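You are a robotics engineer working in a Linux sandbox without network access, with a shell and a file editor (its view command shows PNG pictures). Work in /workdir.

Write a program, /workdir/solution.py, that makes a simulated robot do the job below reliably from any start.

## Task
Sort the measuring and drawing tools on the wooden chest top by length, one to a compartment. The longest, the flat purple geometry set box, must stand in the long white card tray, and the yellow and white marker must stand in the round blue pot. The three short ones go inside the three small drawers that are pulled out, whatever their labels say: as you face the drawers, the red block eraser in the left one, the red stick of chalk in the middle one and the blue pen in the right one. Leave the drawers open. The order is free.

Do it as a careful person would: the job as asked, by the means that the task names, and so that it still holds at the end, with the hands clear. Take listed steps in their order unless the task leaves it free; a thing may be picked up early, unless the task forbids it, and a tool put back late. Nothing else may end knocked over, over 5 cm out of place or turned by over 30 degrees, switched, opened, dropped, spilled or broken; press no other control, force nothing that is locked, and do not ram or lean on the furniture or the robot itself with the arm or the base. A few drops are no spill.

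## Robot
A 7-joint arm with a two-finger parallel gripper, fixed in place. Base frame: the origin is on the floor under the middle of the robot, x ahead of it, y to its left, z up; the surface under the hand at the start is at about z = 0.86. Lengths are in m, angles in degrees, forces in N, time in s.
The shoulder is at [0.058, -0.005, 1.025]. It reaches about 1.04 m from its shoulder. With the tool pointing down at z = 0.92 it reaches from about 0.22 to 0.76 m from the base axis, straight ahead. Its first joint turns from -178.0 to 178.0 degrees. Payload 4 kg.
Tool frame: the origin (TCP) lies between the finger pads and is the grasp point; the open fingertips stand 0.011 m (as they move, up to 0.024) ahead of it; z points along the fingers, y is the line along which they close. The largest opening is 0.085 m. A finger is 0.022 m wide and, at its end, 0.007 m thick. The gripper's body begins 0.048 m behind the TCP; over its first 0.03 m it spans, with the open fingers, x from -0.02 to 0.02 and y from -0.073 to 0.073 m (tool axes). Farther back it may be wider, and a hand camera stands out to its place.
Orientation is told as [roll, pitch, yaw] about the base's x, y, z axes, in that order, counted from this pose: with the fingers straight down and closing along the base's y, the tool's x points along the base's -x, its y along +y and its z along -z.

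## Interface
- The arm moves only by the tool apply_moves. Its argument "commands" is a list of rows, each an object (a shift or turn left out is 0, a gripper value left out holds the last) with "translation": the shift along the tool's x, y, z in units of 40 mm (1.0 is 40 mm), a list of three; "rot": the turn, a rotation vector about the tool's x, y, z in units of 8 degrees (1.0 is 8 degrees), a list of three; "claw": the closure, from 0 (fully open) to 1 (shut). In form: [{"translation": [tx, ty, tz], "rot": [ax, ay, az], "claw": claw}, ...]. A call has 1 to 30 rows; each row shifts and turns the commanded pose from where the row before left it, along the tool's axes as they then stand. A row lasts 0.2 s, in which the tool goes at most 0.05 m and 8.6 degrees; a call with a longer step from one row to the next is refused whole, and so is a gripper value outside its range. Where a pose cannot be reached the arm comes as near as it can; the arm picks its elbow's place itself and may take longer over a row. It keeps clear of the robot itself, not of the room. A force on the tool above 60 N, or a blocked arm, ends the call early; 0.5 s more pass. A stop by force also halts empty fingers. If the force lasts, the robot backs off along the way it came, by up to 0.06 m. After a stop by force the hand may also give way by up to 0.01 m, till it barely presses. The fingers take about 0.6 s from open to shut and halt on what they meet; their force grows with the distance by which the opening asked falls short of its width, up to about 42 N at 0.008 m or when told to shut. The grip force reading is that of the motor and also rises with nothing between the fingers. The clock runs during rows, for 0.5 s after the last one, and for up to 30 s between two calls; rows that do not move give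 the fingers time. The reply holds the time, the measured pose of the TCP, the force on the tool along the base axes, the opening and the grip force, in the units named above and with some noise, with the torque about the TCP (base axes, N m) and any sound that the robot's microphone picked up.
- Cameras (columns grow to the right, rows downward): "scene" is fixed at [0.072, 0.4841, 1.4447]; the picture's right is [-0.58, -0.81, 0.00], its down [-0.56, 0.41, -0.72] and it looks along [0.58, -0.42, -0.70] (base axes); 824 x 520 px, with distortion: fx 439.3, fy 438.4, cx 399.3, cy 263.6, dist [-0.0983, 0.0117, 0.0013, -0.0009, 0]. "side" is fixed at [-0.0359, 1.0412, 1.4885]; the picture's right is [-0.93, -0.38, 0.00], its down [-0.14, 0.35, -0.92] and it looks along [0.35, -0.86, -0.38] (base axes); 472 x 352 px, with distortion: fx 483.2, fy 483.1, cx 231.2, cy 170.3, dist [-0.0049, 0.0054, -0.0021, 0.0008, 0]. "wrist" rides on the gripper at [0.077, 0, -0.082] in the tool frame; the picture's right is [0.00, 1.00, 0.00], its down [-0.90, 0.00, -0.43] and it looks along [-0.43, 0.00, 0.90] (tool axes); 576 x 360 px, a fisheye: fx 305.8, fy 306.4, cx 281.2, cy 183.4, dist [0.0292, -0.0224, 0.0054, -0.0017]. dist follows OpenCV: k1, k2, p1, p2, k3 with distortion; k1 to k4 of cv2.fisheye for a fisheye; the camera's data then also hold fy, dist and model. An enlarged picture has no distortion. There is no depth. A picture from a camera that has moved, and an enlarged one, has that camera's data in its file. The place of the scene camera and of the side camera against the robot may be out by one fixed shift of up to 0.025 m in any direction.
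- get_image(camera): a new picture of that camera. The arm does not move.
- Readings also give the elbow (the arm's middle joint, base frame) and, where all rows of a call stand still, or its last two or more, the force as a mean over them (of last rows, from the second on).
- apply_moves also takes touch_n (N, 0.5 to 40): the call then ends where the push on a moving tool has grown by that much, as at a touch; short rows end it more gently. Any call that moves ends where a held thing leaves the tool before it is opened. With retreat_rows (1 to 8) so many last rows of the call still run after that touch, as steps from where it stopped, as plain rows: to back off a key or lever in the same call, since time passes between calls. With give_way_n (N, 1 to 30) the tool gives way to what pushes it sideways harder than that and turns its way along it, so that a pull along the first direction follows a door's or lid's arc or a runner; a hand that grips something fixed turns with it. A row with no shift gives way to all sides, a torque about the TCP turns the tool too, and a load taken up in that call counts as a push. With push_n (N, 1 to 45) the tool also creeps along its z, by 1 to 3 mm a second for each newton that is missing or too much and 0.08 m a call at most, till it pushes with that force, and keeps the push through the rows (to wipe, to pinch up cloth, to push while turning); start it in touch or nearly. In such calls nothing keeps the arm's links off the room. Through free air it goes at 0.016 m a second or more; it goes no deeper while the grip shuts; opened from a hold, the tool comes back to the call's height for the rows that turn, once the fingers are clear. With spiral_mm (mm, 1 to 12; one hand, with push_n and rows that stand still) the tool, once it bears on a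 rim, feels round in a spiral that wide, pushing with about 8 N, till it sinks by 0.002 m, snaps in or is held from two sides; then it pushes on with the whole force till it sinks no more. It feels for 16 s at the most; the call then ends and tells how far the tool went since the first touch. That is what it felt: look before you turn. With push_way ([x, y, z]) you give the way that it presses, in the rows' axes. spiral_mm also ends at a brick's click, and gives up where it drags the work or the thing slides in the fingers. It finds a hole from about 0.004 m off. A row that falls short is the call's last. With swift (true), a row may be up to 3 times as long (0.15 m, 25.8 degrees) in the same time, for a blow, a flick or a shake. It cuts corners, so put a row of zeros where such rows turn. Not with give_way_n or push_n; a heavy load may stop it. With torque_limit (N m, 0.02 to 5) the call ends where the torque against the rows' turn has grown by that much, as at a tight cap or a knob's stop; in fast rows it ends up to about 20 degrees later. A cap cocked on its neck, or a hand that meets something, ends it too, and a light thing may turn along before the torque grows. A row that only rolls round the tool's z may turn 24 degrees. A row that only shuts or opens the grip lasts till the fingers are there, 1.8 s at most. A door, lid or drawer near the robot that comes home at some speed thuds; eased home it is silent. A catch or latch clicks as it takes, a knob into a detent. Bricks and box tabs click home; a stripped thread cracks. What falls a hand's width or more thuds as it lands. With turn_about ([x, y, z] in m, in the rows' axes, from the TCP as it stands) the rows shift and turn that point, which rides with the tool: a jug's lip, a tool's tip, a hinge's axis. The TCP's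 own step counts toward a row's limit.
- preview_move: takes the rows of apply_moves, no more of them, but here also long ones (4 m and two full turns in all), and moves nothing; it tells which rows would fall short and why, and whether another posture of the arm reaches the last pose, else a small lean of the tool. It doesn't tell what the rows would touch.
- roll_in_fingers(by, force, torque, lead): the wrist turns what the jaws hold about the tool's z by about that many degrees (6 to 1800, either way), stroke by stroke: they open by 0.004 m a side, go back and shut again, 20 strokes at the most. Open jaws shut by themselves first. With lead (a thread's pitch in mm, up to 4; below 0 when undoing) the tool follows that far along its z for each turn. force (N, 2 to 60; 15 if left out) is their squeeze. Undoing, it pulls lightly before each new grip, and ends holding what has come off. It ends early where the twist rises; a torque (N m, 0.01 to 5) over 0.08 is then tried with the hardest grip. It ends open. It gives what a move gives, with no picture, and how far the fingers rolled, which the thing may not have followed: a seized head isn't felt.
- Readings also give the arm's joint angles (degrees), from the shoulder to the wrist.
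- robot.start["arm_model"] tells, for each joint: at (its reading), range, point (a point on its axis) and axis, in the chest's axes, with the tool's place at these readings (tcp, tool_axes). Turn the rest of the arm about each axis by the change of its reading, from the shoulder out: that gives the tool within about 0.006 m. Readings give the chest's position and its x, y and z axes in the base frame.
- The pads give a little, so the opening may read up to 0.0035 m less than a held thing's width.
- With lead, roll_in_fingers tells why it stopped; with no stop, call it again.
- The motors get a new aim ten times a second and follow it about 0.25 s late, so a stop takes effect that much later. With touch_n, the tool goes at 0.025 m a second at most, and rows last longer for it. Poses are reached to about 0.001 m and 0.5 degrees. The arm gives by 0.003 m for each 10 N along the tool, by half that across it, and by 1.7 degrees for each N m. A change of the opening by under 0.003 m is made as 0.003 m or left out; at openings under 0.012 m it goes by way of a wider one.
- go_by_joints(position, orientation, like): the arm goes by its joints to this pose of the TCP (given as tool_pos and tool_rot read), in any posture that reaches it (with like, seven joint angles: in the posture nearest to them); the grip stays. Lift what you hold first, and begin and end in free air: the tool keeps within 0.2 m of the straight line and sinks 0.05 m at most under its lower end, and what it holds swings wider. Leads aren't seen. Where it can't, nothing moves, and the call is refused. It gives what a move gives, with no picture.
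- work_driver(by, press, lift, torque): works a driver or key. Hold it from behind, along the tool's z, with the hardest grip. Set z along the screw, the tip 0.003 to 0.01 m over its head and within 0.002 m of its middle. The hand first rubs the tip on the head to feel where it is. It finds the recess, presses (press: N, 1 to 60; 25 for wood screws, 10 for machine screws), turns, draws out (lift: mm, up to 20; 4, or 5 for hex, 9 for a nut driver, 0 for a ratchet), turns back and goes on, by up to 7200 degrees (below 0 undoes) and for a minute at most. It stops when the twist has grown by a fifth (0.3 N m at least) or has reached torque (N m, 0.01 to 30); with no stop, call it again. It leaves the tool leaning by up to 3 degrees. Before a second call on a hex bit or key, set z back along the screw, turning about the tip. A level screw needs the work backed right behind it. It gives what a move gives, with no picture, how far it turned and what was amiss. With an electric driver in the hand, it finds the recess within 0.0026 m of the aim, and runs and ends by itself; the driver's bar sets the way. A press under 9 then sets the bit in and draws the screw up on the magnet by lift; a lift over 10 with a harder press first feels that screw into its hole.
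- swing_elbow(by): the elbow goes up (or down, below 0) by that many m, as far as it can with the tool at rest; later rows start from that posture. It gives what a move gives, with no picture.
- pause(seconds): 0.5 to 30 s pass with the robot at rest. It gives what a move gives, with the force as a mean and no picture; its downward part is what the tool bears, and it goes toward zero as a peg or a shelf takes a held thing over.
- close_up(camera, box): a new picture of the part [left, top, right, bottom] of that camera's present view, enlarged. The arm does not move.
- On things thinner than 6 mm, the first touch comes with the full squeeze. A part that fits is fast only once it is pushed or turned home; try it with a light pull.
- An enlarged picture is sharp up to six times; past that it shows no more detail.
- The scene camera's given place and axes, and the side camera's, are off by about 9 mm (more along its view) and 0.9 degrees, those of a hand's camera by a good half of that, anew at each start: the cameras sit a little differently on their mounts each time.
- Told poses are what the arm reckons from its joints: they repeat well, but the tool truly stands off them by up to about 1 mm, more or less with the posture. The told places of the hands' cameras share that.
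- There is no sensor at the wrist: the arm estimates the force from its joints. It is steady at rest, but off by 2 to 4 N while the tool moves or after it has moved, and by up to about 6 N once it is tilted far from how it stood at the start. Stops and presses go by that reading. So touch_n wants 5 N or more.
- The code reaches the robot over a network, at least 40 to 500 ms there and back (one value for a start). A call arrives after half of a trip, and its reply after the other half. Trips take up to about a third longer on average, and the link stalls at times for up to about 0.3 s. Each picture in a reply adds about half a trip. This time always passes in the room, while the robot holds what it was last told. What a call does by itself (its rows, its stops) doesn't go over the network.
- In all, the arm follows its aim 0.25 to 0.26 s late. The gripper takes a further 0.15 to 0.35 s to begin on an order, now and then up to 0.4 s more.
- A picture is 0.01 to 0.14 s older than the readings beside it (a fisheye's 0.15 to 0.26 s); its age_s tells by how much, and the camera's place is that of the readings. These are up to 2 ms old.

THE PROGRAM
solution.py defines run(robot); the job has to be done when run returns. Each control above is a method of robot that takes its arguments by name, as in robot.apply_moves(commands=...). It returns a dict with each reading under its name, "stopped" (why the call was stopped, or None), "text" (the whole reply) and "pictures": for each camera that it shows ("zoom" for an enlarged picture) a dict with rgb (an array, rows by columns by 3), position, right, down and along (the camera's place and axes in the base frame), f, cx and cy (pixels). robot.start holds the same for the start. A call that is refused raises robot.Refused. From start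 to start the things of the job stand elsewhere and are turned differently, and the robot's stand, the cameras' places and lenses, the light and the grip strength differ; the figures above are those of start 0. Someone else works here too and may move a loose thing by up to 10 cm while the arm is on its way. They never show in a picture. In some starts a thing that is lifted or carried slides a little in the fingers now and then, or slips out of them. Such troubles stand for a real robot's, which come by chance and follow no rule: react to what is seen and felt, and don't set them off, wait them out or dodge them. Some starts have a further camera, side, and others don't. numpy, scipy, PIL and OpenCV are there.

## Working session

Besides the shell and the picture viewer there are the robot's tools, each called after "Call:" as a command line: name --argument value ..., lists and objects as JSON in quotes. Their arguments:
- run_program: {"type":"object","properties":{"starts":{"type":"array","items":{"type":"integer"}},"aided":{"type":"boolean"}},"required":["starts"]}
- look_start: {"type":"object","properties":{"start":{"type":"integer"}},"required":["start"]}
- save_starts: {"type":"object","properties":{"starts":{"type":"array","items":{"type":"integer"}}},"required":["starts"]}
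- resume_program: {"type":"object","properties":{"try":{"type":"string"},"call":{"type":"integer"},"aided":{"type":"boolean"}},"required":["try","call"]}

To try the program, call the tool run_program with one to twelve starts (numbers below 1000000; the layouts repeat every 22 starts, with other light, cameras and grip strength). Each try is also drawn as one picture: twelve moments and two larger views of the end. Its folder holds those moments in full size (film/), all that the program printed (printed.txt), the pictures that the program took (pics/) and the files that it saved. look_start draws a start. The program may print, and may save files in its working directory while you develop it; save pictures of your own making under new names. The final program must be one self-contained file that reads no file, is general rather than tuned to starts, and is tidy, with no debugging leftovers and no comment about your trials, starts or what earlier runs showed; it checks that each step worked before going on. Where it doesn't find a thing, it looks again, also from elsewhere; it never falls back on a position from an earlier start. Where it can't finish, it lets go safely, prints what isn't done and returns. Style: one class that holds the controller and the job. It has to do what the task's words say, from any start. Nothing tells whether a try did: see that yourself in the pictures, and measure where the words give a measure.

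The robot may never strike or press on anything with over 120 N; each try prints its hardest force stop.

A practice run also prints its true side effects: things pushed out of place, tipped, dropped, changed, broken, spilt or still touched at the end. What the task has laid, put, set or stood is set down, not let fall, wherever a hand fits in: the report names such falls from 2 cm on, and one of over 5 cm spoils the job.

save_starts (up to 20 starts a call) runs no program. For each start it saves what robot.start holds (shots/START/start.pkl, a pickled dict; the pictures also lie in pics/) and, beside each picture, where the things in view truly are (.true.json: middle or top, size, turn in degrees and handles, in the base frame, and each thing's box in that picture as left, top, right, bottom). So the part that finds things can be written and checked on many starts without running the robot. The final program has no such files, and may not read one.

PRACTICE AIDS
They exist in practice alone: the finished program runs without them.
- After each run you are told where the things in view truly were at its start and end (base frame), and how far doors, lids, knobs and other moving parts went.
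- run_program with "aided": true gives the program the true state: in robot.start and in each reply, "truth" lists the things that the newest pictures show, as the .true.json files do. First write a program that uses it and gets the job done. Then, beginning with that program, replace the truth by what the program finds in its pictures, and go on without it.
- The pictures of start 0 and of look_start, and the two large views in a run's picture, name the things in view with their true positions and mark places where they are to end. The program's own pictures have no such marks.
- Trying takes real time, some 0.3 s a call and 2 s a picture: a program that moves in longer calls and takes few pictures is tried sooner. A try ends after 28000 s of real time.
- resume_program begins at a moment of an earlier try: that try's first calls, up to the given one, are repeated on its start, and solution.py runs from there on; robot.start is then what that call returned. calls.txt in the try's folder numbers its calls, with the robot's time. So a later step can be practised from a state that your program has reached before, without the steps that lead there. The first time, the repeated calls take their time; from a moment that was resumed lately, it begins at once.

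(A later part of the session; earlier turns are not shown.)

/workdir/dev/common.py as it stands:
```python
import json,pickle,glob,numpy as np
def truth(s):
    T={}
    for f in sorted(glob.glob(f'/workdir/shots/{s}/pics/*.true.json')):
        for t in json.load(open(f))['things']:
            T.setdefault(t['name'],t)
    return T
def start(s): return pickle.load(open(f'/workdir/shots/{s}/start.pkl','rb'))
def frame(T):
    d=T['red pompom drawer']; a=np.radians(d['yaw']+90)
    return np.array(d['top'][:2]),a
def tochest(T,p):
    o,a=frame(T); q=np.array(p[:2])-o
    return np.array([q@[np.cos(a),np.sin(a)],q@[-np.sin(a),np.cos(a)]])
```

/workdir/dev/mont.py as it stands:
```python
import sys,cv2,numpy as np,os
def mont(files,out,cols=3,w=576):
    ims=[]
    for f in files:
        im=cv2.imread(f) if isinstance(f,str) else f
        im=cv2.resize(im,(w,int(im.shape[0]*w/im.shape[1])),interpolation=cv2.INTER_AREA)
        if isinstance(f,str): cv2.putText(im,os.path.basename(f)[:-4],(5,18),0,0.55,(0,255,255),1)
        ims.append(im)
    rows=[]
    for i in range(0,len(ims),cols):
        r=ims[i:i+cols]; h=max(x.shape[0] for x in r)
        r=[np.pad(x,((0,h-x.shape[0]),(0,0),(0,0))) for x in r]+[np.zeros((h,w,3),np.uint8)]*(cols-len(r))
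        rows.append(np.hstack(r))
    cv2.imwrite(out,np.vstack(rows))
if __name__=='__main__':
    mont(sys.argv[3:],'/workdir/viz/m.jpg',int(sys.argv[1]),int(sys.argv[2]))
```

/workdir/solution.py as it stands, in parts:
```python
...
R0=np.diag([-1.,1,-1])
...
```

View /workdir/viz/m1.jpg

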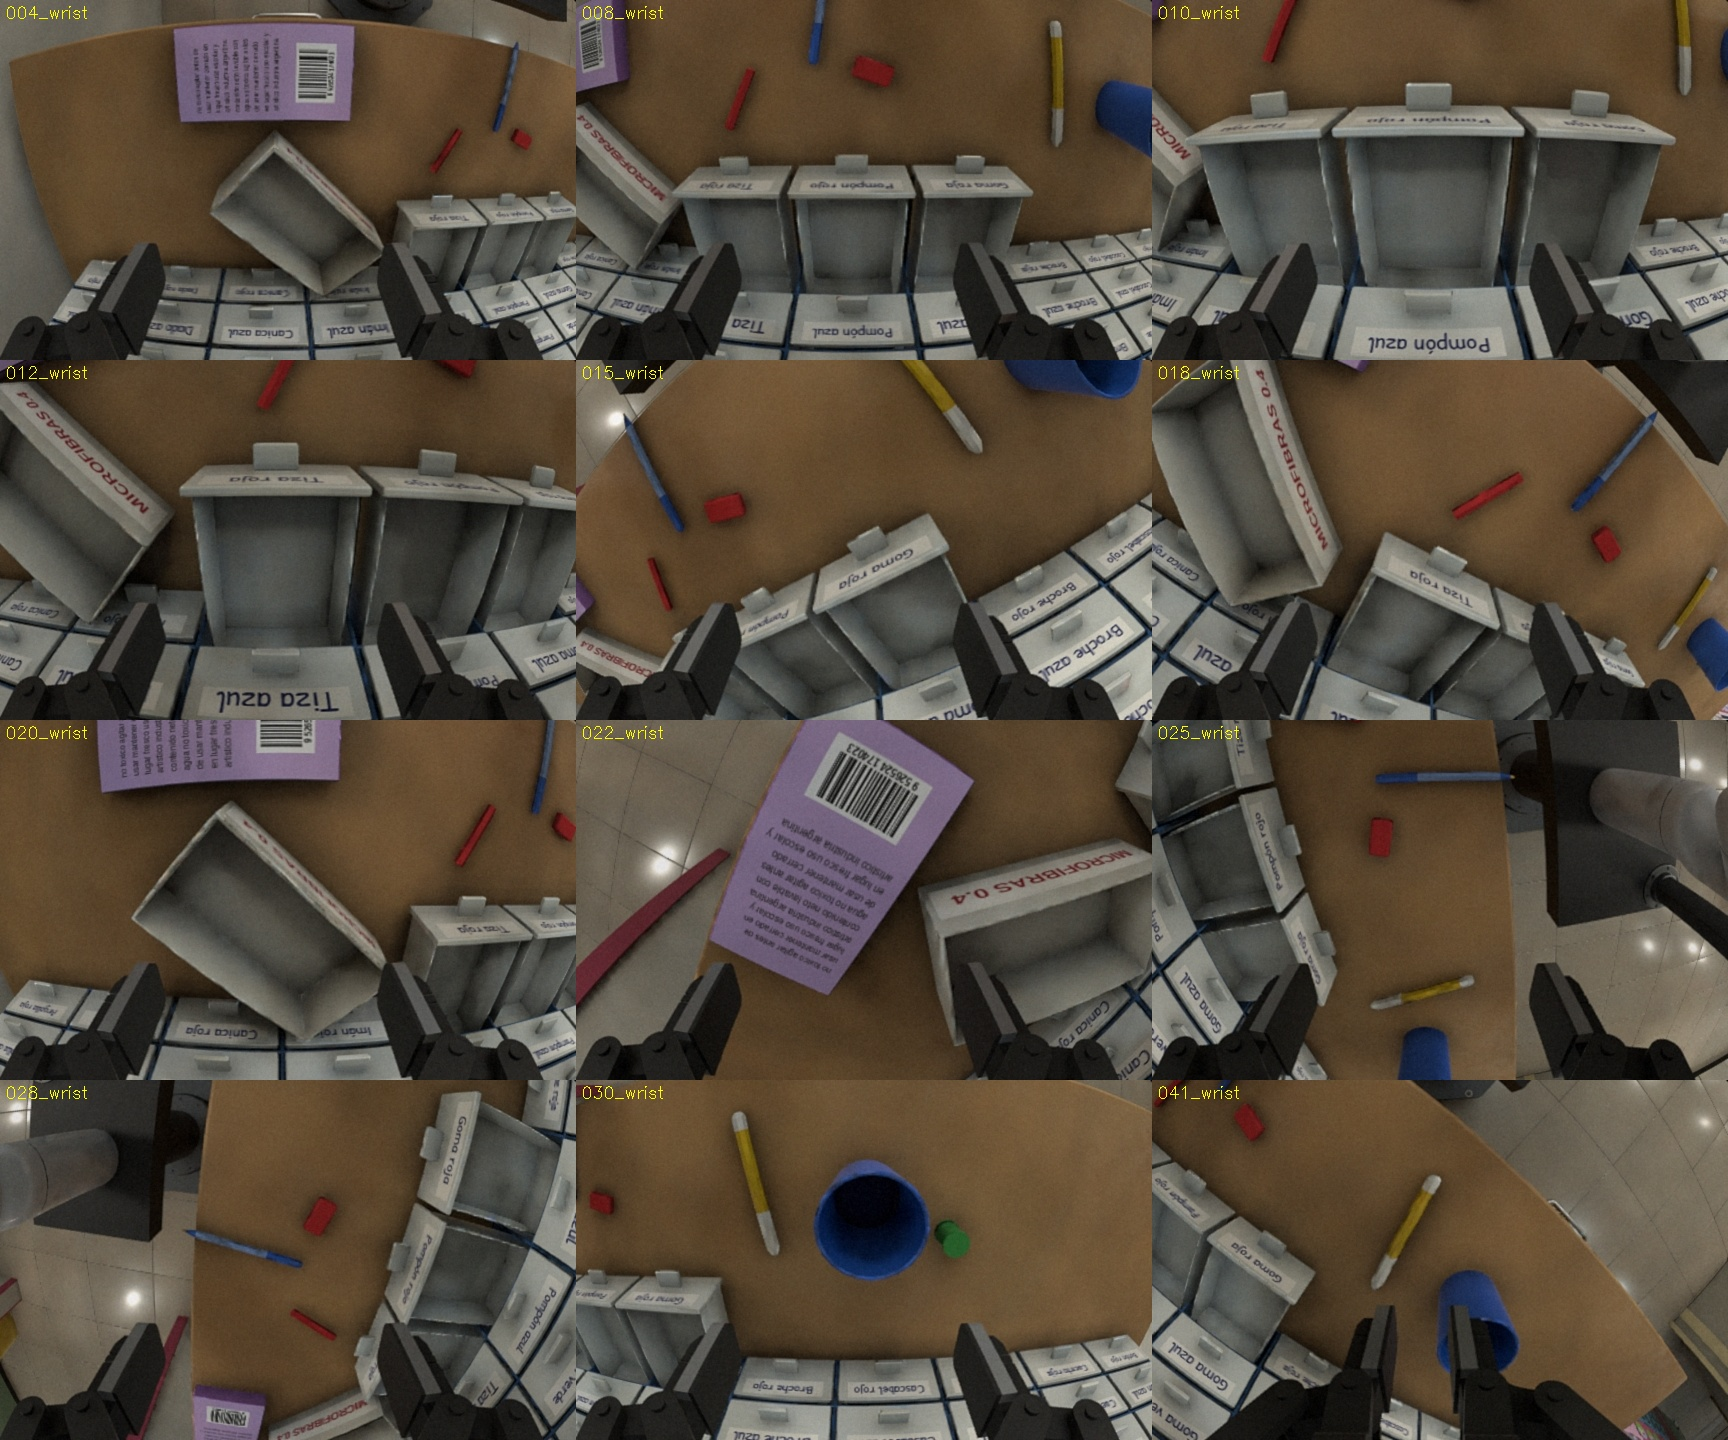

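View /workdir/viz/m.jpg

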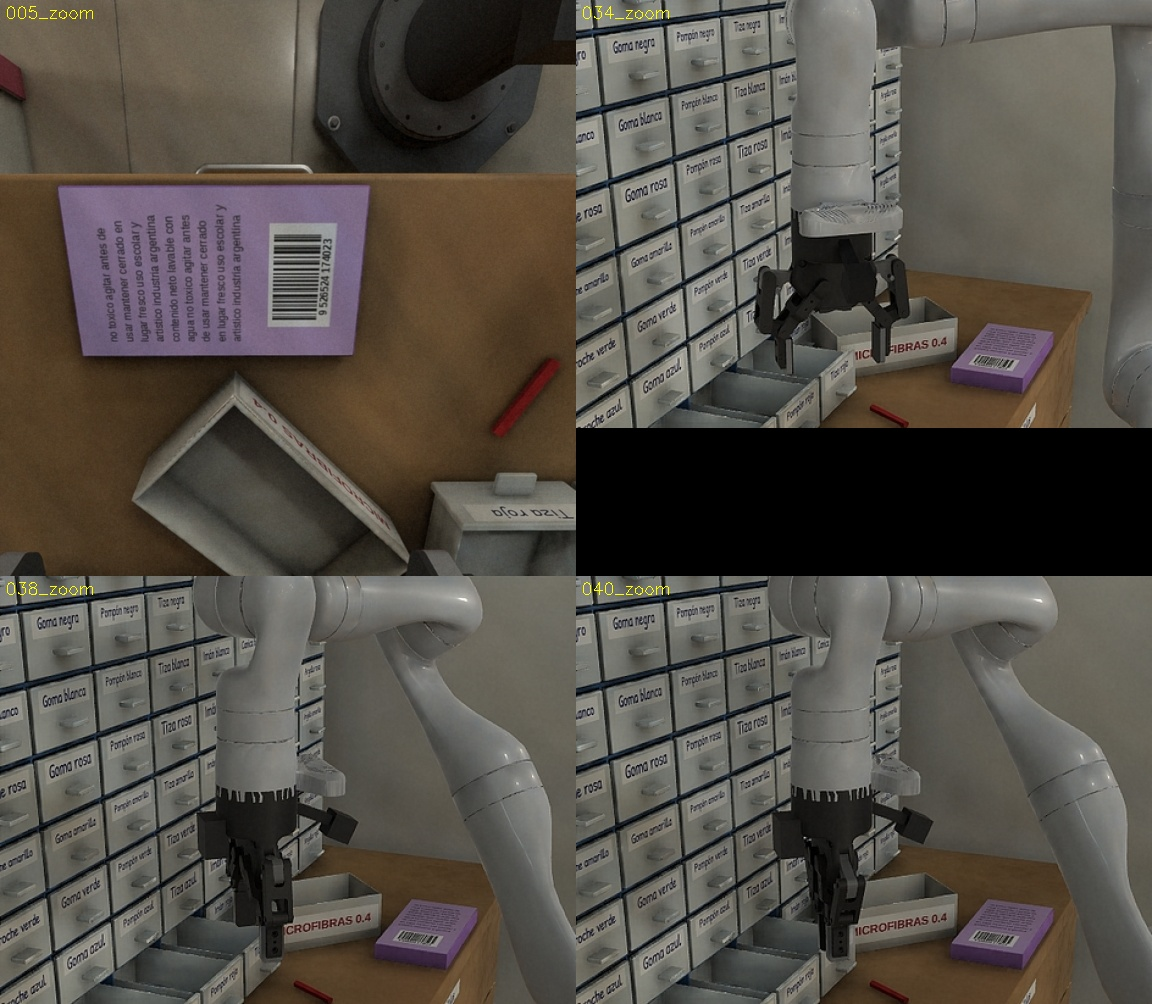

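```bash
cd /workdir/dev; cat > cam.py <<'E'
import numpy as np, cv2
from scipy.spatial.transform import Rotation as Rot
class View:
    def __init__(s,p,corr=np.zeros(6)):
        s.p=p; s.rgb=p['rgb']; s.R0=np.array([p['right'],p['down'],p['along']],float).T
        u,_,v=np.linalg.svd(s.R0); s.R0=u@v
        s.c0=np.array(p['position'],float); s.f=np.array([p['f'],p.get('fy',p['f'])]); s.pp=np.array([p['cx'],p['cy']])
        s.model=p.get('model'); s.d=np.array(p.get('dist',np.zeros(5)),float); s.set(corr)
    def set(s,corr):
        s.c=s.c0+s.R0@corr[:3]; s.R=s.R0@Rot.from_rotvec(corr[3:]).as_matrix(); return s
    def project(s,P):
        Q=(np.asarray(P,float)-s.c)@s.R; d=s.d
        if s.model=='fisheye':
            r=np.hypot(Q[...,0],Q[...,1])+1e-12; t=np.arctan2(r,Q[...,2]); t2=t*t
            xy=Q[...,:2]*(t*(1+t2*(d[0]+t2*(d[1]+t2*(d[2]+t2*d[3]))))/r)[...,None]
            xy[t>1.35]=9
        else:
            x,y=Q[...,0]/Q[...,2],Q[...,1]/Q[...,2]; r2=x*x+y*y; k=1+r2*(d[0]+r2*(d[1]+r2*d[4]))
            xy=np.stack([x*k+2*d[2]*x*y+d[3]*(r2+2*x*x),y*k+d[2]*(r2+2*y*y)+2*d[3]*x*y],-1)
        return xy*s.f+s.pp
    def local(s,px):
        px=np.asarray(px,float).reshape(-1,2); xy=(px-s.pp)/s.f; d=s.d
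        if s.model=='fisheye':
            r=np.linalg.norm(xy,axis=1)+1e-12; t=r.copy()
            for _ in range(10):
                t2=t*t; t=r/(1+t2*(d[0]+t2*(d[1]+t2*(d[2]+t2*d[3]))))
            return np.c_[xy*(np.sin(t)/r)[:,None],np.cos(t)]
        xy=cv2.undistortPoints(xy.reshape(-1,1,2),np.eye(3),d).reshape(-1,2)
        v=np.c_[xy,np.ones(len(xy))]; return v/np.linalg.norm(v,axis=1)[:,None]
    def rays(s,px): return s.local(px)@s.R.T
    def onz(s,px,z):
        r=s.rays(px); return s.c+r*((z-s.c[2])/r[:,2])[:,None]
    def sample(s,P,img=None):
        m=s.project(P).astype(np.float32); return cv2.remap(s.rgb if img is None else img,m[...,0],m[...,1],cv2.INTER_LINEAR)
def tri(vs,pxs):
    A=np.zeros((3,3));b=np.zeros(3)
    for v,p in zip(vs,pxs):
        r=v.rays(p)[0];M=np.eye(3)-np.outer(r,r);A+=M;b+=M@v.c
    return np.linalg.solve(A,b)
E
cat > ba.py <<'E'
from cam import *
import pickle,itertools,time
from scipy.optimize import least_squares
np.set_printoptions(precision=4,suppress=True)
out=pickle.load(open('../runs/004_start0/out.pkl','rb'))
V=[View(r['pictures']['wrist']) for r in out if 'wrist' in r['pictures']]
sift=cv2.SIFT_create(contrastThreshold=0.02,enable_precise_upscale=True)
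F=[]
for v in V:
    g=cv2.cvtColor(v.rgb,cv2.COLOR_RGB2GRAY); k,d=sift.detectAndCompute(g,None); F.append((v.local([x.pt for x in k]),d))
def solve(ids):
    M=[]
    for i,j in itertools.combinations(ids,2):
        m=[a for a,b in cv2.BFMatcher().knnMatch(F[i][1],F[j][1],k=2) if a.distance<0.75*b.distance]
        if m: M.append((i,j,F[i][0][[a.queryIdx for a in m]],F[j][0][[a.trainIdx for a in m]]))
    def res(x):
        for v in V: v.set(x)
        o=[]
        for i,j,a,b in M:
            a=a@V[i].R.T;b=b@V[j].R.T;t=V[j].c-V[i].c
            n1=np.cross(t,a);n2=np.cross(t,b)
            o.append(306*(n1*b).sum(1)/np.sqrt((n1**2).sum(1)+(n2**2).sum(1)))
        return np.concatenate(o)
    x=np.zeros(6)
    for th in (8,3,1.5):
        k=abs(res(x))<th
        r=least_squares(lambda x:res(x)[k],x,loss='cauchy',f_scale=th/4,x_scale=0.005);x=r.x
    print(ids,k.sum(),len(k),x,np.median(abs(res(x)[k])),0.3*np.sqrt(np.diag(np.linalg.inv(r.jac.T@r.jac))))
    return x
solve([0,2,4,6,8,10]);solve([1,3,5,7,9,11]);x=solve(range(12))
np.save('corr0.npy',x)
E
python3 ba.py
```

```text
[0, 2, 4, 6, 8, 10] 185 1010 [ 0.0036 -0.0757  0.1591 -0.0023  0.0066 -0.0015] 0.38655760006064727 [0.0005 0.0166 0.0351 0.0008 0.001  0.0007]
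[1, 3, 5, 7, 9, 11] 161 920 [ 0.0038 -0.0055  0.015  -0.0021  0.0038  0.0045] 0.3186532777440719 [0.0003 0.0265 0.0555 0.0011 0.0006 0.0005]
range(0, 12) 908 4401 [ 0.0042 -0.0376  0.083  -0.0023  0.0047  0.0027] 0.3679727426008403 [0.0001 0.0056 0.0118 0.0005 0.0003 0.0003]
```

```bash
cd /workdir/dev; cat > meas.py <<'E'
from cam import *
import pickle
np.set_printoptions(precision=4,suppress=True)
out=pickle.load(open('../runs/004_start0/out.pkl','rb'))
x=np.load('corr0.npy'); zt=np.array([0,-0.4315,0.9021]); x[:3]-=zt*(x[:3]@zt)
V=[View(r['pictures']['wrist'],x) for r in out if 'wrist' in r['pictures']]
Z=View(out[1]['pictures']['zoom'],x)
sift=cv2.SIFT_create(enable_precise_upscale=True)
k1,d1=sift.detectAndCompute(Z.rgb,None);k2,d2=sift.detectAndCompute(V[7].rgb,None)
m=[a for a,b in cv2.BFMatcher().knnMatch(d1,d2,k=2) if a.distance<0.7*b.distance]
P=np.array([tri([Z,V[7]],[k1[a.queryIdx].pt,k2[a.trainIdx].pt]) for a in m]); z=np.median(P[abs(P[:,2]-0.885)<0.02,2]);print(z,len(P))
x[:3]+=zt*(z-0.885);print(x); np.save('corr0b.npy',x)
for v in V+[Z]: v.set(x)
print('box',Z.onz([[58,185],[370,185],[354,355],[83,355]],0.885))
def ortho(v,z,x0,x1,y0,y1,res):
    X,Y=np.meshgrid(np.arange(x1,x0,-res),np.arange(y1,y0,-res),indexing='ij')
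    im=v.sample(np.stack([X,Y,X*0+z],-1))[:,:,::-1]; im=np.clip(im*1.6,0,255).astype(np.uint8)
    st=0.02 if res<0.001 else 0.1
    for a in np.arange(np.ceil(x0/st)*st,x1,st):
        r=int(round((x1-a)/res)); im[r,::6]=(0,255,255); cv2.putText(im,'%.2f'%a,(0,r),0,0.4,(0,255,255))
    for a in np.arange(np.ceil(y0/st)*st,y1,st):
        r=int(round((y1-a)/res)); im[::6,min(r,im.shape[1]-1)]=(0,255,255); cv2.putText(im,'%.2f'%a,(r,12),0,0.4,(0,255,255))
    return im
def front(v,x,y0,y1,z0,z1,res):
    Zz,Y=np.meshgrid(np.arange(z1,z0,-res),np.arange(y1,y0,-res),indexing='ij')
    im=v.sample(np.stack([Y*0+x,Y,Zz],-1))[:,:,::-1]; im=np.clip(im*1.6,0,255).astype(np.uint8)
    st=0.02
    for a in np.arange(np.ceil(z0/st)*st,z1,st):
        r=int(round((z1-a)/res)); im[min(r,len(im)-1),::6]=(0,255,255); cv2.putText(im,'%.2f'%a,(0,r),0,0.4,(0,255,255))
    for a in np.arange(np.ceil(y0/st)*st,y1,st):
        r=int(round((y1-a)/res)); im[::6,min(r,im.shape[1]-1)]=(0,255,255); cv2.putText(im,'%.2f'%a,(r,12),0,0.4,(0,255,255))
    return im
if __name__=='__main__':
    P=[]
    for i,j in [(1,4),(1,5),(2,3),(4,10),(5,6),(2,8),(8,9),(1,9),(1,2),(0,6)]:
        k1,d1=sift.detectAndCompute(V[i].rgb,None);k2,d2=sift.detectAndCompute(V[j].rgb,None)
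        for a,b in cv2.BFMatcher().knnMatch(d1,d2,k=2):
            if a.distance<0.7*b.distance:
                p=tri([V[i],V[j]],[k1[a.queryIdx].pt,k2[a.trainIdx].pt])
                if np.linalg.norm(V[i].project(p[None])[0]-k1[a.queryIdx].pt)<0.5:P.append(p)
    P=np.array(P); print(np.histogram(P[:,0],np.arange(0.47,0.63,0.004)))
    a=ortho(V[2],0.921,0.451,0.651,-0.133,0.067,0.0004);b=ortho(V[2],0.871,0.481,0.681,-0.133,0.067,0.0004)
    c=ortho(V[3],0.912,0.451,0.651,-0.258,-0.058,0.0004)
    d=front(V[1],0.489,-0.133,0.067,0.801,1.001,0.0004);e=front(V[10],0.609,0.2,0.4,0.841,1.041,0.0004)
    f=ortho(V[0],0.86,0.151,0.901,-0.85,-0.1,0.0015)
    g=lambda l:np.hstack([x[:500,:500] for x in l])
    cv2.imwrite('../viz/m.jpg',np.vstack([g([a,b,c]),g([d,e,f])]))
E
python3 meas.py
```

```text
0.8898603459376465 120
[ 0.0042 -0.0003  0.0052 -0.0023  0.0047  0.0027]
box [[ 0.2764 -0.4976  0.885 ]
 [ 0.2763 -0.2998  0.885 ]
 [ 0.3852 -0.299   0.885 ]
 [ 0.3848 -0.4979  0.885 ]]
(array([ 0,  1,  3,  2,  4,  1,  4, 11,  4,  3,  1,  0,  0,  3,  2,  0,  0,
        0,  0,  0,  0,  0,  0,  0,  0,  1,  0,  0,  0,  0,  0,  0,  0,  0,
        1,  3,  7, 24,  2,  3]), array([0.47 , 0.474, 0.478, 0.482, 0.486, 0.49 , 0.494, 0.498, 0.502,
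       0.506, 0.51 , 0.514, 0.518, 0.522, 0.526, 0.53 , 0.534, 0.538,
       0.542, 0.546, 0.55 , 0.554, 0.558, 0.562, 0.566, 0.57 , 0.574,
       0.578, 0.582, 0.586, 0.59 , 0.594, 0.598, 0.602, 0.606, 0.61 ,
       0.614, 0.618, 0.622, 0.626, 0.63 ]))
```

View /workdir/viz/m.jpg

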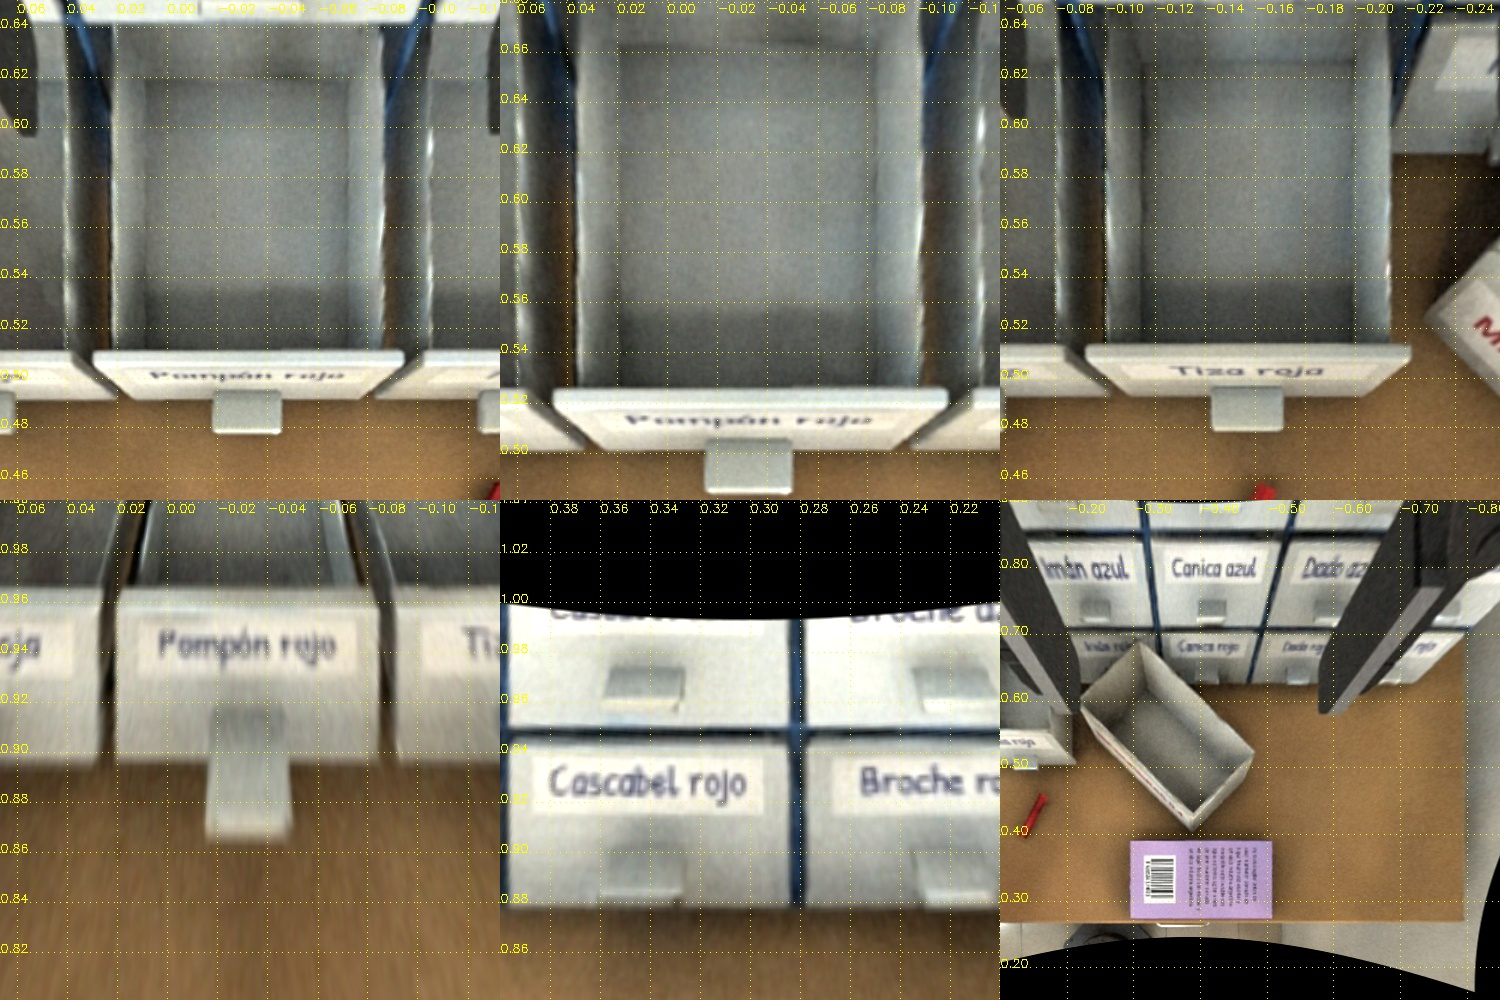

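```bash
cd /workdir/dev; cat > meas2.py <<'E'
from meas import *
from common import *
a=ortho(V[2],0.932,0.451,0.651,-0.133,0.067,0.0004)
d=front(V[1],0.50,-0.133,0.067,0.801,1.001,0.0004);e=front(V[10],0.62,0.2,0.4,0.841,1.041,0.0004)
S=[View(r['pictures']['scene']) for r in out if 'scene' in r['pictures']]
ZZ=[View(r['pictures']['zoom']) for r in out if 'zoom' in r['pictures']]
def toolplane(v,p,yaw,ax):
    R=Rot.from_euler('z',yaw,degrees=True).as_matrix()@np.diag([-1.,1,-1]); res=0.0006
    Zt,A=np.meshgrid(np.arange(-0.26,0.04,res),np.arange(-0.15,0.15,res),indexing='ij')
    im=v.sample(np.array(p)+Zt[...,None]*R[:,2]+A[...,None]*R[:,ax])[:,:,::-1]; im=(255*(im/255)**0.55).astype(np.uint8)
    for t in np.arange(-0.26,0.04,0.02):
        r=int(round((t+0.26)/res)); im[min(r,499),::6]=(0,255,255); cv2.putText(im,'%.2f'%t,(0,r),0,0.4,(0,0,255))
    for t in np.arange(-0.14,0.15,0.02):
        r=int(round((t+0.15)/res)); im[::6,r]=(0,255,255); cv2.putText(im,'%d'%round(t*100),(r,12),0,0.4,(0,0,255))
    return im
g=lambda l:np.hstack([x[:500,:500] for x in l])
cv2.imwrite('../viz/m.jpg',np.vstack([g([a,d,e]),g([toolplane(ZZ[1],[0.35,0.2,1.1],-50,1),toolplane(ZZ[2],[0.35,0.2,1.1],40,0),toolplane(ZZ[3],[0.35,0.2,1.1],40,0)])]))
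print('pole foot',V[8].onz([[508,165]],0.0),V[8].onz([[575,205]],0.5))
print('pink',V[7].onz([[147,132]],0.0))
for s,px in [(1,[102,192]),(2,[121,171]),(3,[104,188]),(8,[110,183])]:
    print(tochest(truth(s),View(start(s)['pictures']['wrist']).onz([px],0)[0]))
print('left end',V[11].onz([[535,297]],0.86))
from mont import mont
mont([start(s)['pictures']['side']['rgb'][:,:,::-1] for s in (1,2,4,10,12,14,16,22)]+[start(s)['pictures']['scene']['rgb'][:,:,::-1] for s in (10,14,22,23,32,36,13,16)],'../viz/m1.jpg',4,440)
E
python3 meas2.py
```

```text
0.8898603459376465 120
[ 0.0042 -0.0003  0.0052 -0.0023  0.0047  0.0027]
box [[ 0.2764 -0.4976  0.885 ]
 [ 0.2763 -0.2998  0.885 ]
 [ 0.3852 -0.299   0.885 ]
 [ 0.3848 -0.4979  0.885 ]]
pole foot [[-0.7129  0.5798  0.    ]] [[-0.6899  0.5272  0.5   ]]
pink [[ 0.0225 -0.8476  0.    ]]
[-0.5532 -0.7847]
[-0.5448 -0.8391]
[-0.5432 -0.8236]
[-0.5518 -0.8233]
left end [[0.267  0.8473 0.86  ]]
```

View /workdir/viz/m.jpg

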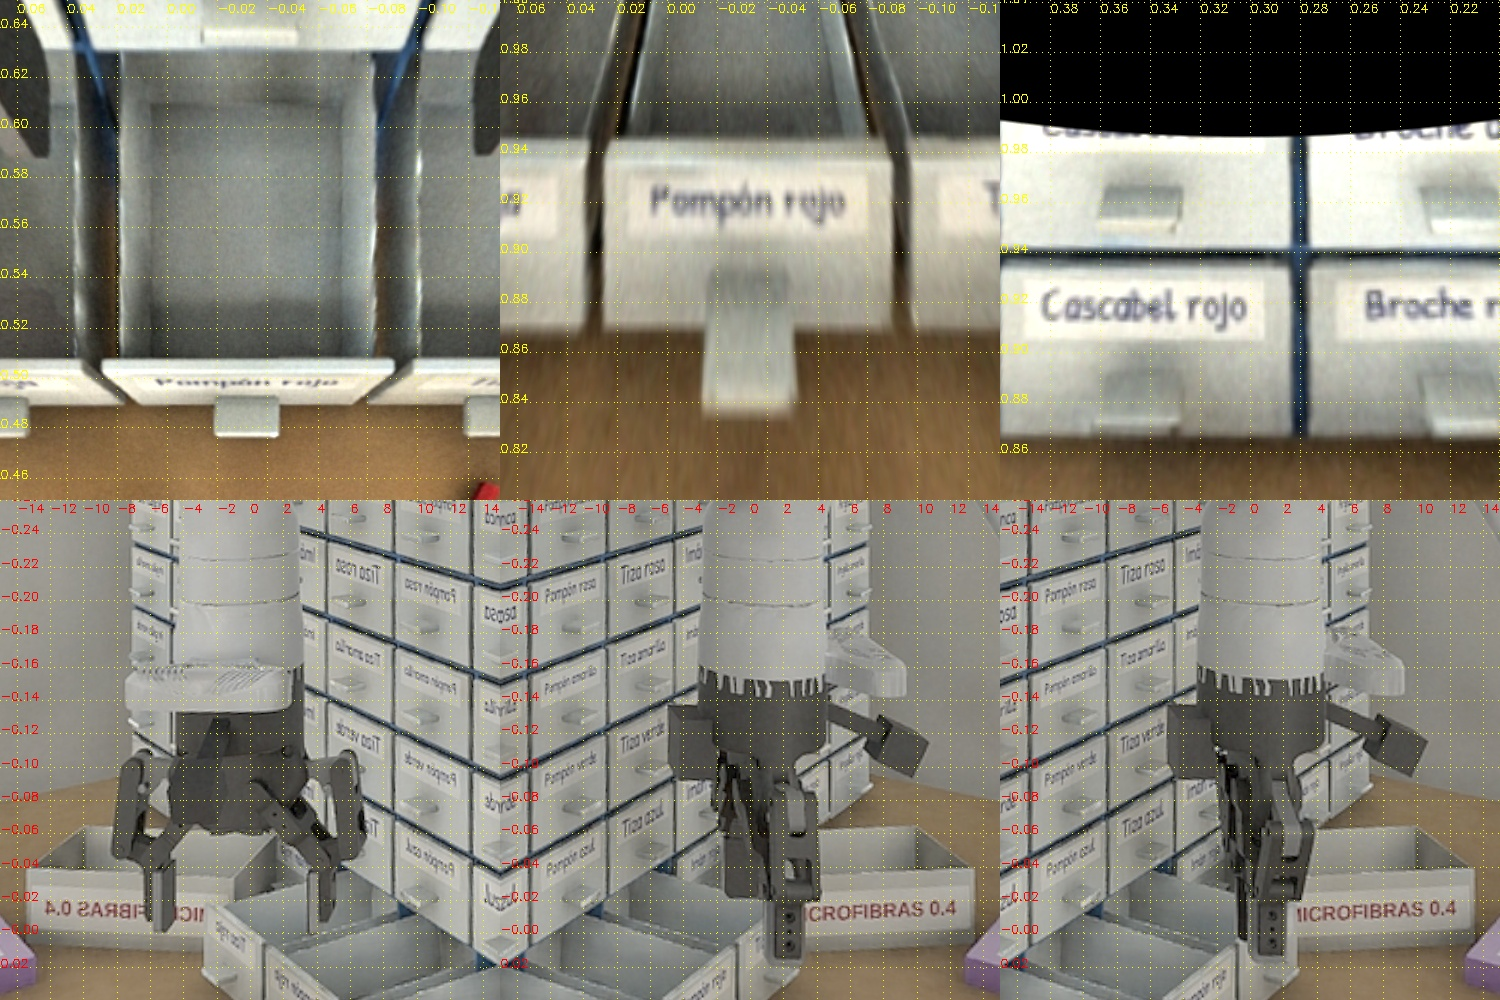

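View /workdir/viz/m1.jpg

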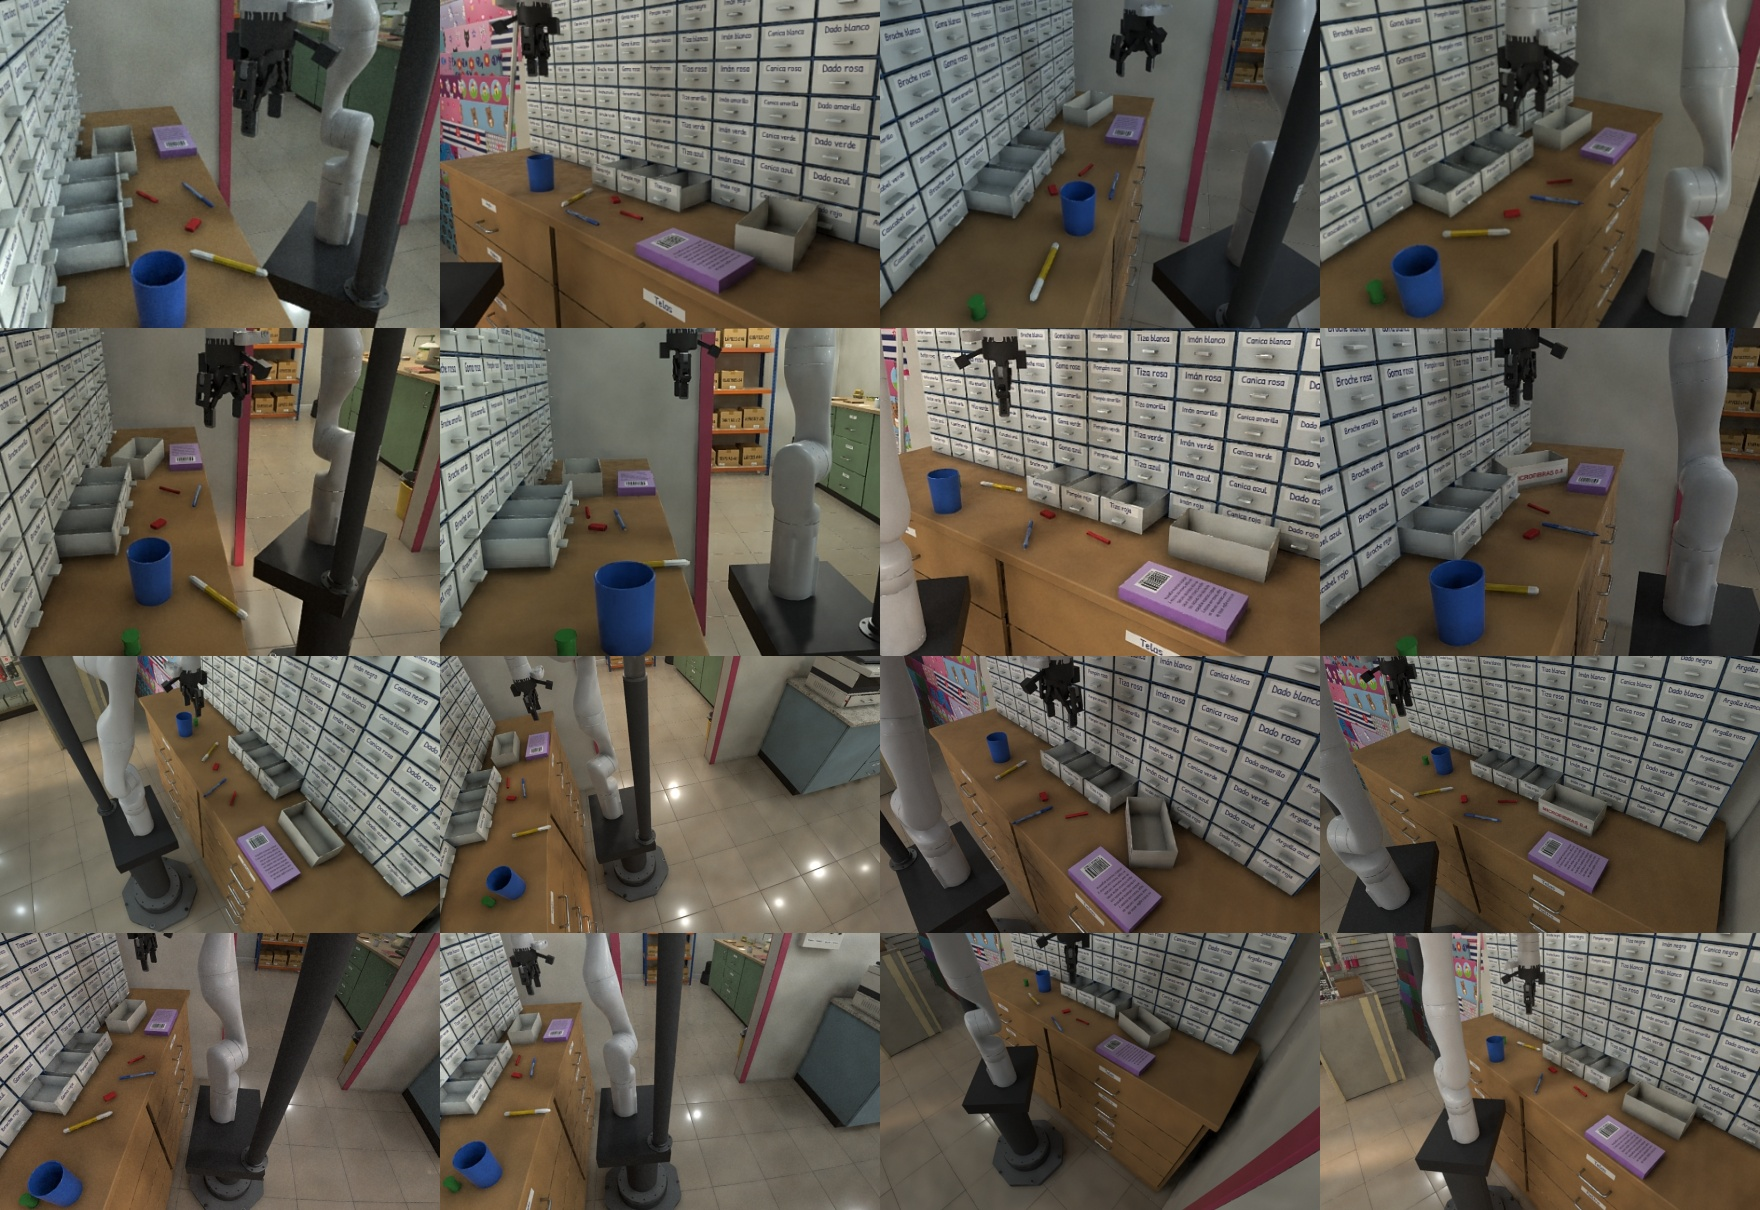

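```bash
cd /workdir/dev; cat > col.py <<'E'
from cam import *
from common import *
from mont import mont
np.set_printoptions(precision=3,suppress=True)
k=824/440
for s,px in [(10,[108,152]),(14,[206,185]),(22,[22,200]),(32,[256,235]),(36,[220,212])]:
    print('mast',s,View(start(s)['pictures']['scene']).onz([np.array(px)*k],0.745)[0])
for s in range(0,40,2):
    T=truth(s); v=View(start(s)['pictures']['wrist']); o,a=frame(T) if 'red pompom drawer' in T else frame(truth(s%22))
    hsv=cv2.cvtColor(cv2.GaussianBlur(v.rgb,(0,0),0.8).astype(np.float32)/255,cv2.COLOR_RGB2HSV)
    def w(u,vv,z): return np.stack([o[0]+u*np.cos(a)-vv*np.sin(a),o[1]+u*np.sin(a)+vv*np.cos(a),z+0*u],-1)
    def st(P):
        x=v.sample(P,hsv).reshape(-1,3); x=x[x[:,2]>0.2]
        return '%3d %.2f %.2f'%tuple(np.median(x,0)) if len(x) else '-'*13
    def mk(lo,hi,sm):
        x=hsv[((hsv[...,0]-lo)%360<(hi-lo))&(hsv[...,1]>sm)&(hsv[...,2]>0.15)].copy(); x[:,0]=(x[:,0]-lo)%360+lo
        return '%3d %.2f %.2f'%tuple(np.median(x,0)) if len(x)>100 else '-'*13
    U,Vv=np.meshgrid(np.linspace(-0.3,-0.1,30),np.linspace(-0.2,0.3,60))
    U2,V2=np.meshgrid(np.linspace(-0.3,-0.21,30),np.linspace(-0.46,-0.28,60))
    Z3,V3=np.meshgrid(np.linspace(0.94,1.1,30),np.linspace(-0.6,0.6,100))
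    print(s,'wood',st(w(U,Vv,0.86)),'box',st(w(U2,V2,0.885)),'wall',st(w(V3*0+0.035,V3,Z3)),'red',mk(-15,15,0.68),'yel',mk(41,65,0.7),'blue',mk(200,240,0.65))
E
python3 col.py
```

```text
mast 10 [-0.057  0.165  0.745]
mast 14 [-0.054  0.175  0.745]
mast 22 [-0.06   0.183  0.745]
mast 32 [-0.063  0.209  0.745]
mast 36 [-0.021  0.17   0.745]
0 wood  31 0.53 0.33 box 282 0.20 0.43 wall  74 0.05 0.45 red   2 0.76 0.36 yel  44 0.79 0.36 blue -------------
2 wood  31 0.54 0.38 box  36 0.13 0.33 wall  50 0.09 0.54 red   2 0.76 0.42 yel  45 0.82 0.53 blue 218 0.86 0.24
4 wood  36 0.43 0.36 box 253 0.24 0.57 wall 183 0.09 0.47 red  -1 0.72 0.44 yel ------------- blue 220 0.73 0.33
6 wood  31 0.52 0.42 box 283 0.19 0.53 wall  59 0.07 0.55 red   2 0.75 0.50 yel ------------- blue 218 0.85 0.29
8 wood  32 0.48 0.47 box 275 0.16 0.40 wall 115 0.03 0.67 red   0 0.72 0.50 yel  48 0.74 0.68 blue 220 0.72 0.45
10 wood  35 0.48 0.38 box 221 0.08 0.55 wall 111 0.06 0.59 red   1 0.74 0.45 yel  48 0.77 0.51 blue 219 0.73 0.35
12 wood  32 0.52 0.40 box 282 0.20 0.60 wall  69 0.05 0.54 red   1 0.76 0.44 yel  46 0.74 0.57 blue 220 0.81 0.37
14 wood  31 0.53 0.40 box 278 0.21 0.53 wall  51 0.07 0.48 red   2 0.75 0.42 yel  44 0.81 0.45 blue 220 0.68 0.31
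16 wood  33 0.48 0.42 box 258 0.23 0.59 wall 169 0.05 0.55 red   0 0.74 0.42 yel  49 0.77 0.50 blue 221 0.69 0.39
18 wood  31 0.56 0.42 box 293 0.13 0.53 wall  48 0.10 0.53 red   2 0.76 0.44 yel  45 0.78 0.56 blue -------------
20 wood  34 0.48 0.48 box 261 0.21 0.60 wall 142 0.06 0.63 red   0 0.74 0.45 yel ------------- blue -------------
22 wood  31 0.52 0.35 box 282 0.20 0.47 wall  58 0.06 0.50 red   0 0.77 0.36 yel  44 0.83 0.38 blue 221 0.68 0.27
24 wood  33 0.49 0.50 box 143 0.03 0.44 wall  99 0.05 0.70 red   1 0.74 0.53 yel  46 0.77 0.66 blue 218 0.85 0.28
26 wood  30 0.51 0.43 box ------------- wall  51 0.05 0.64 red   1 0.74 0.49 yel  45 0.76 0.56 blue 219 0.86 0.30
28 wood  32 0.52 0.38 box  46 0.07 0.34 wall  62 0.07 0.54 red   2 0.76 0.41 yel  45 0.76 0.55 blue 218 0.87 0.26
30 wood  33 0.52 0.41 box 282 0.17 0.46 wall  75 0.08 0.56 red   1 0.75 0.46 yel ------------- blue -------------
32 wood  29 0.52 0.37 box 283 0.22 0.51 wall  37 0.07 0.47 red   1 0.76 0.40 yel  43 0.76 0.38 blue -------------
34 wood  31 0.49 0.34 box 230 0.04 0.33 wall 133 0.02 0.51 red   0 0.74 0.42 yel ------------- blue 221 0.74 0.33
36 wood  32 0.50 0.39 box 271 0.21 0.53 wall  80 0.05 0.50 red   0 0.73 0.42 yel  46 0.81 0.41 blue -------------
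38 wood  32 0.51 0.43 box 278 0.19 0.53 wall  84 0.05 0.52 red   1 0.73 0.43 yel ------------- blue -------------
```

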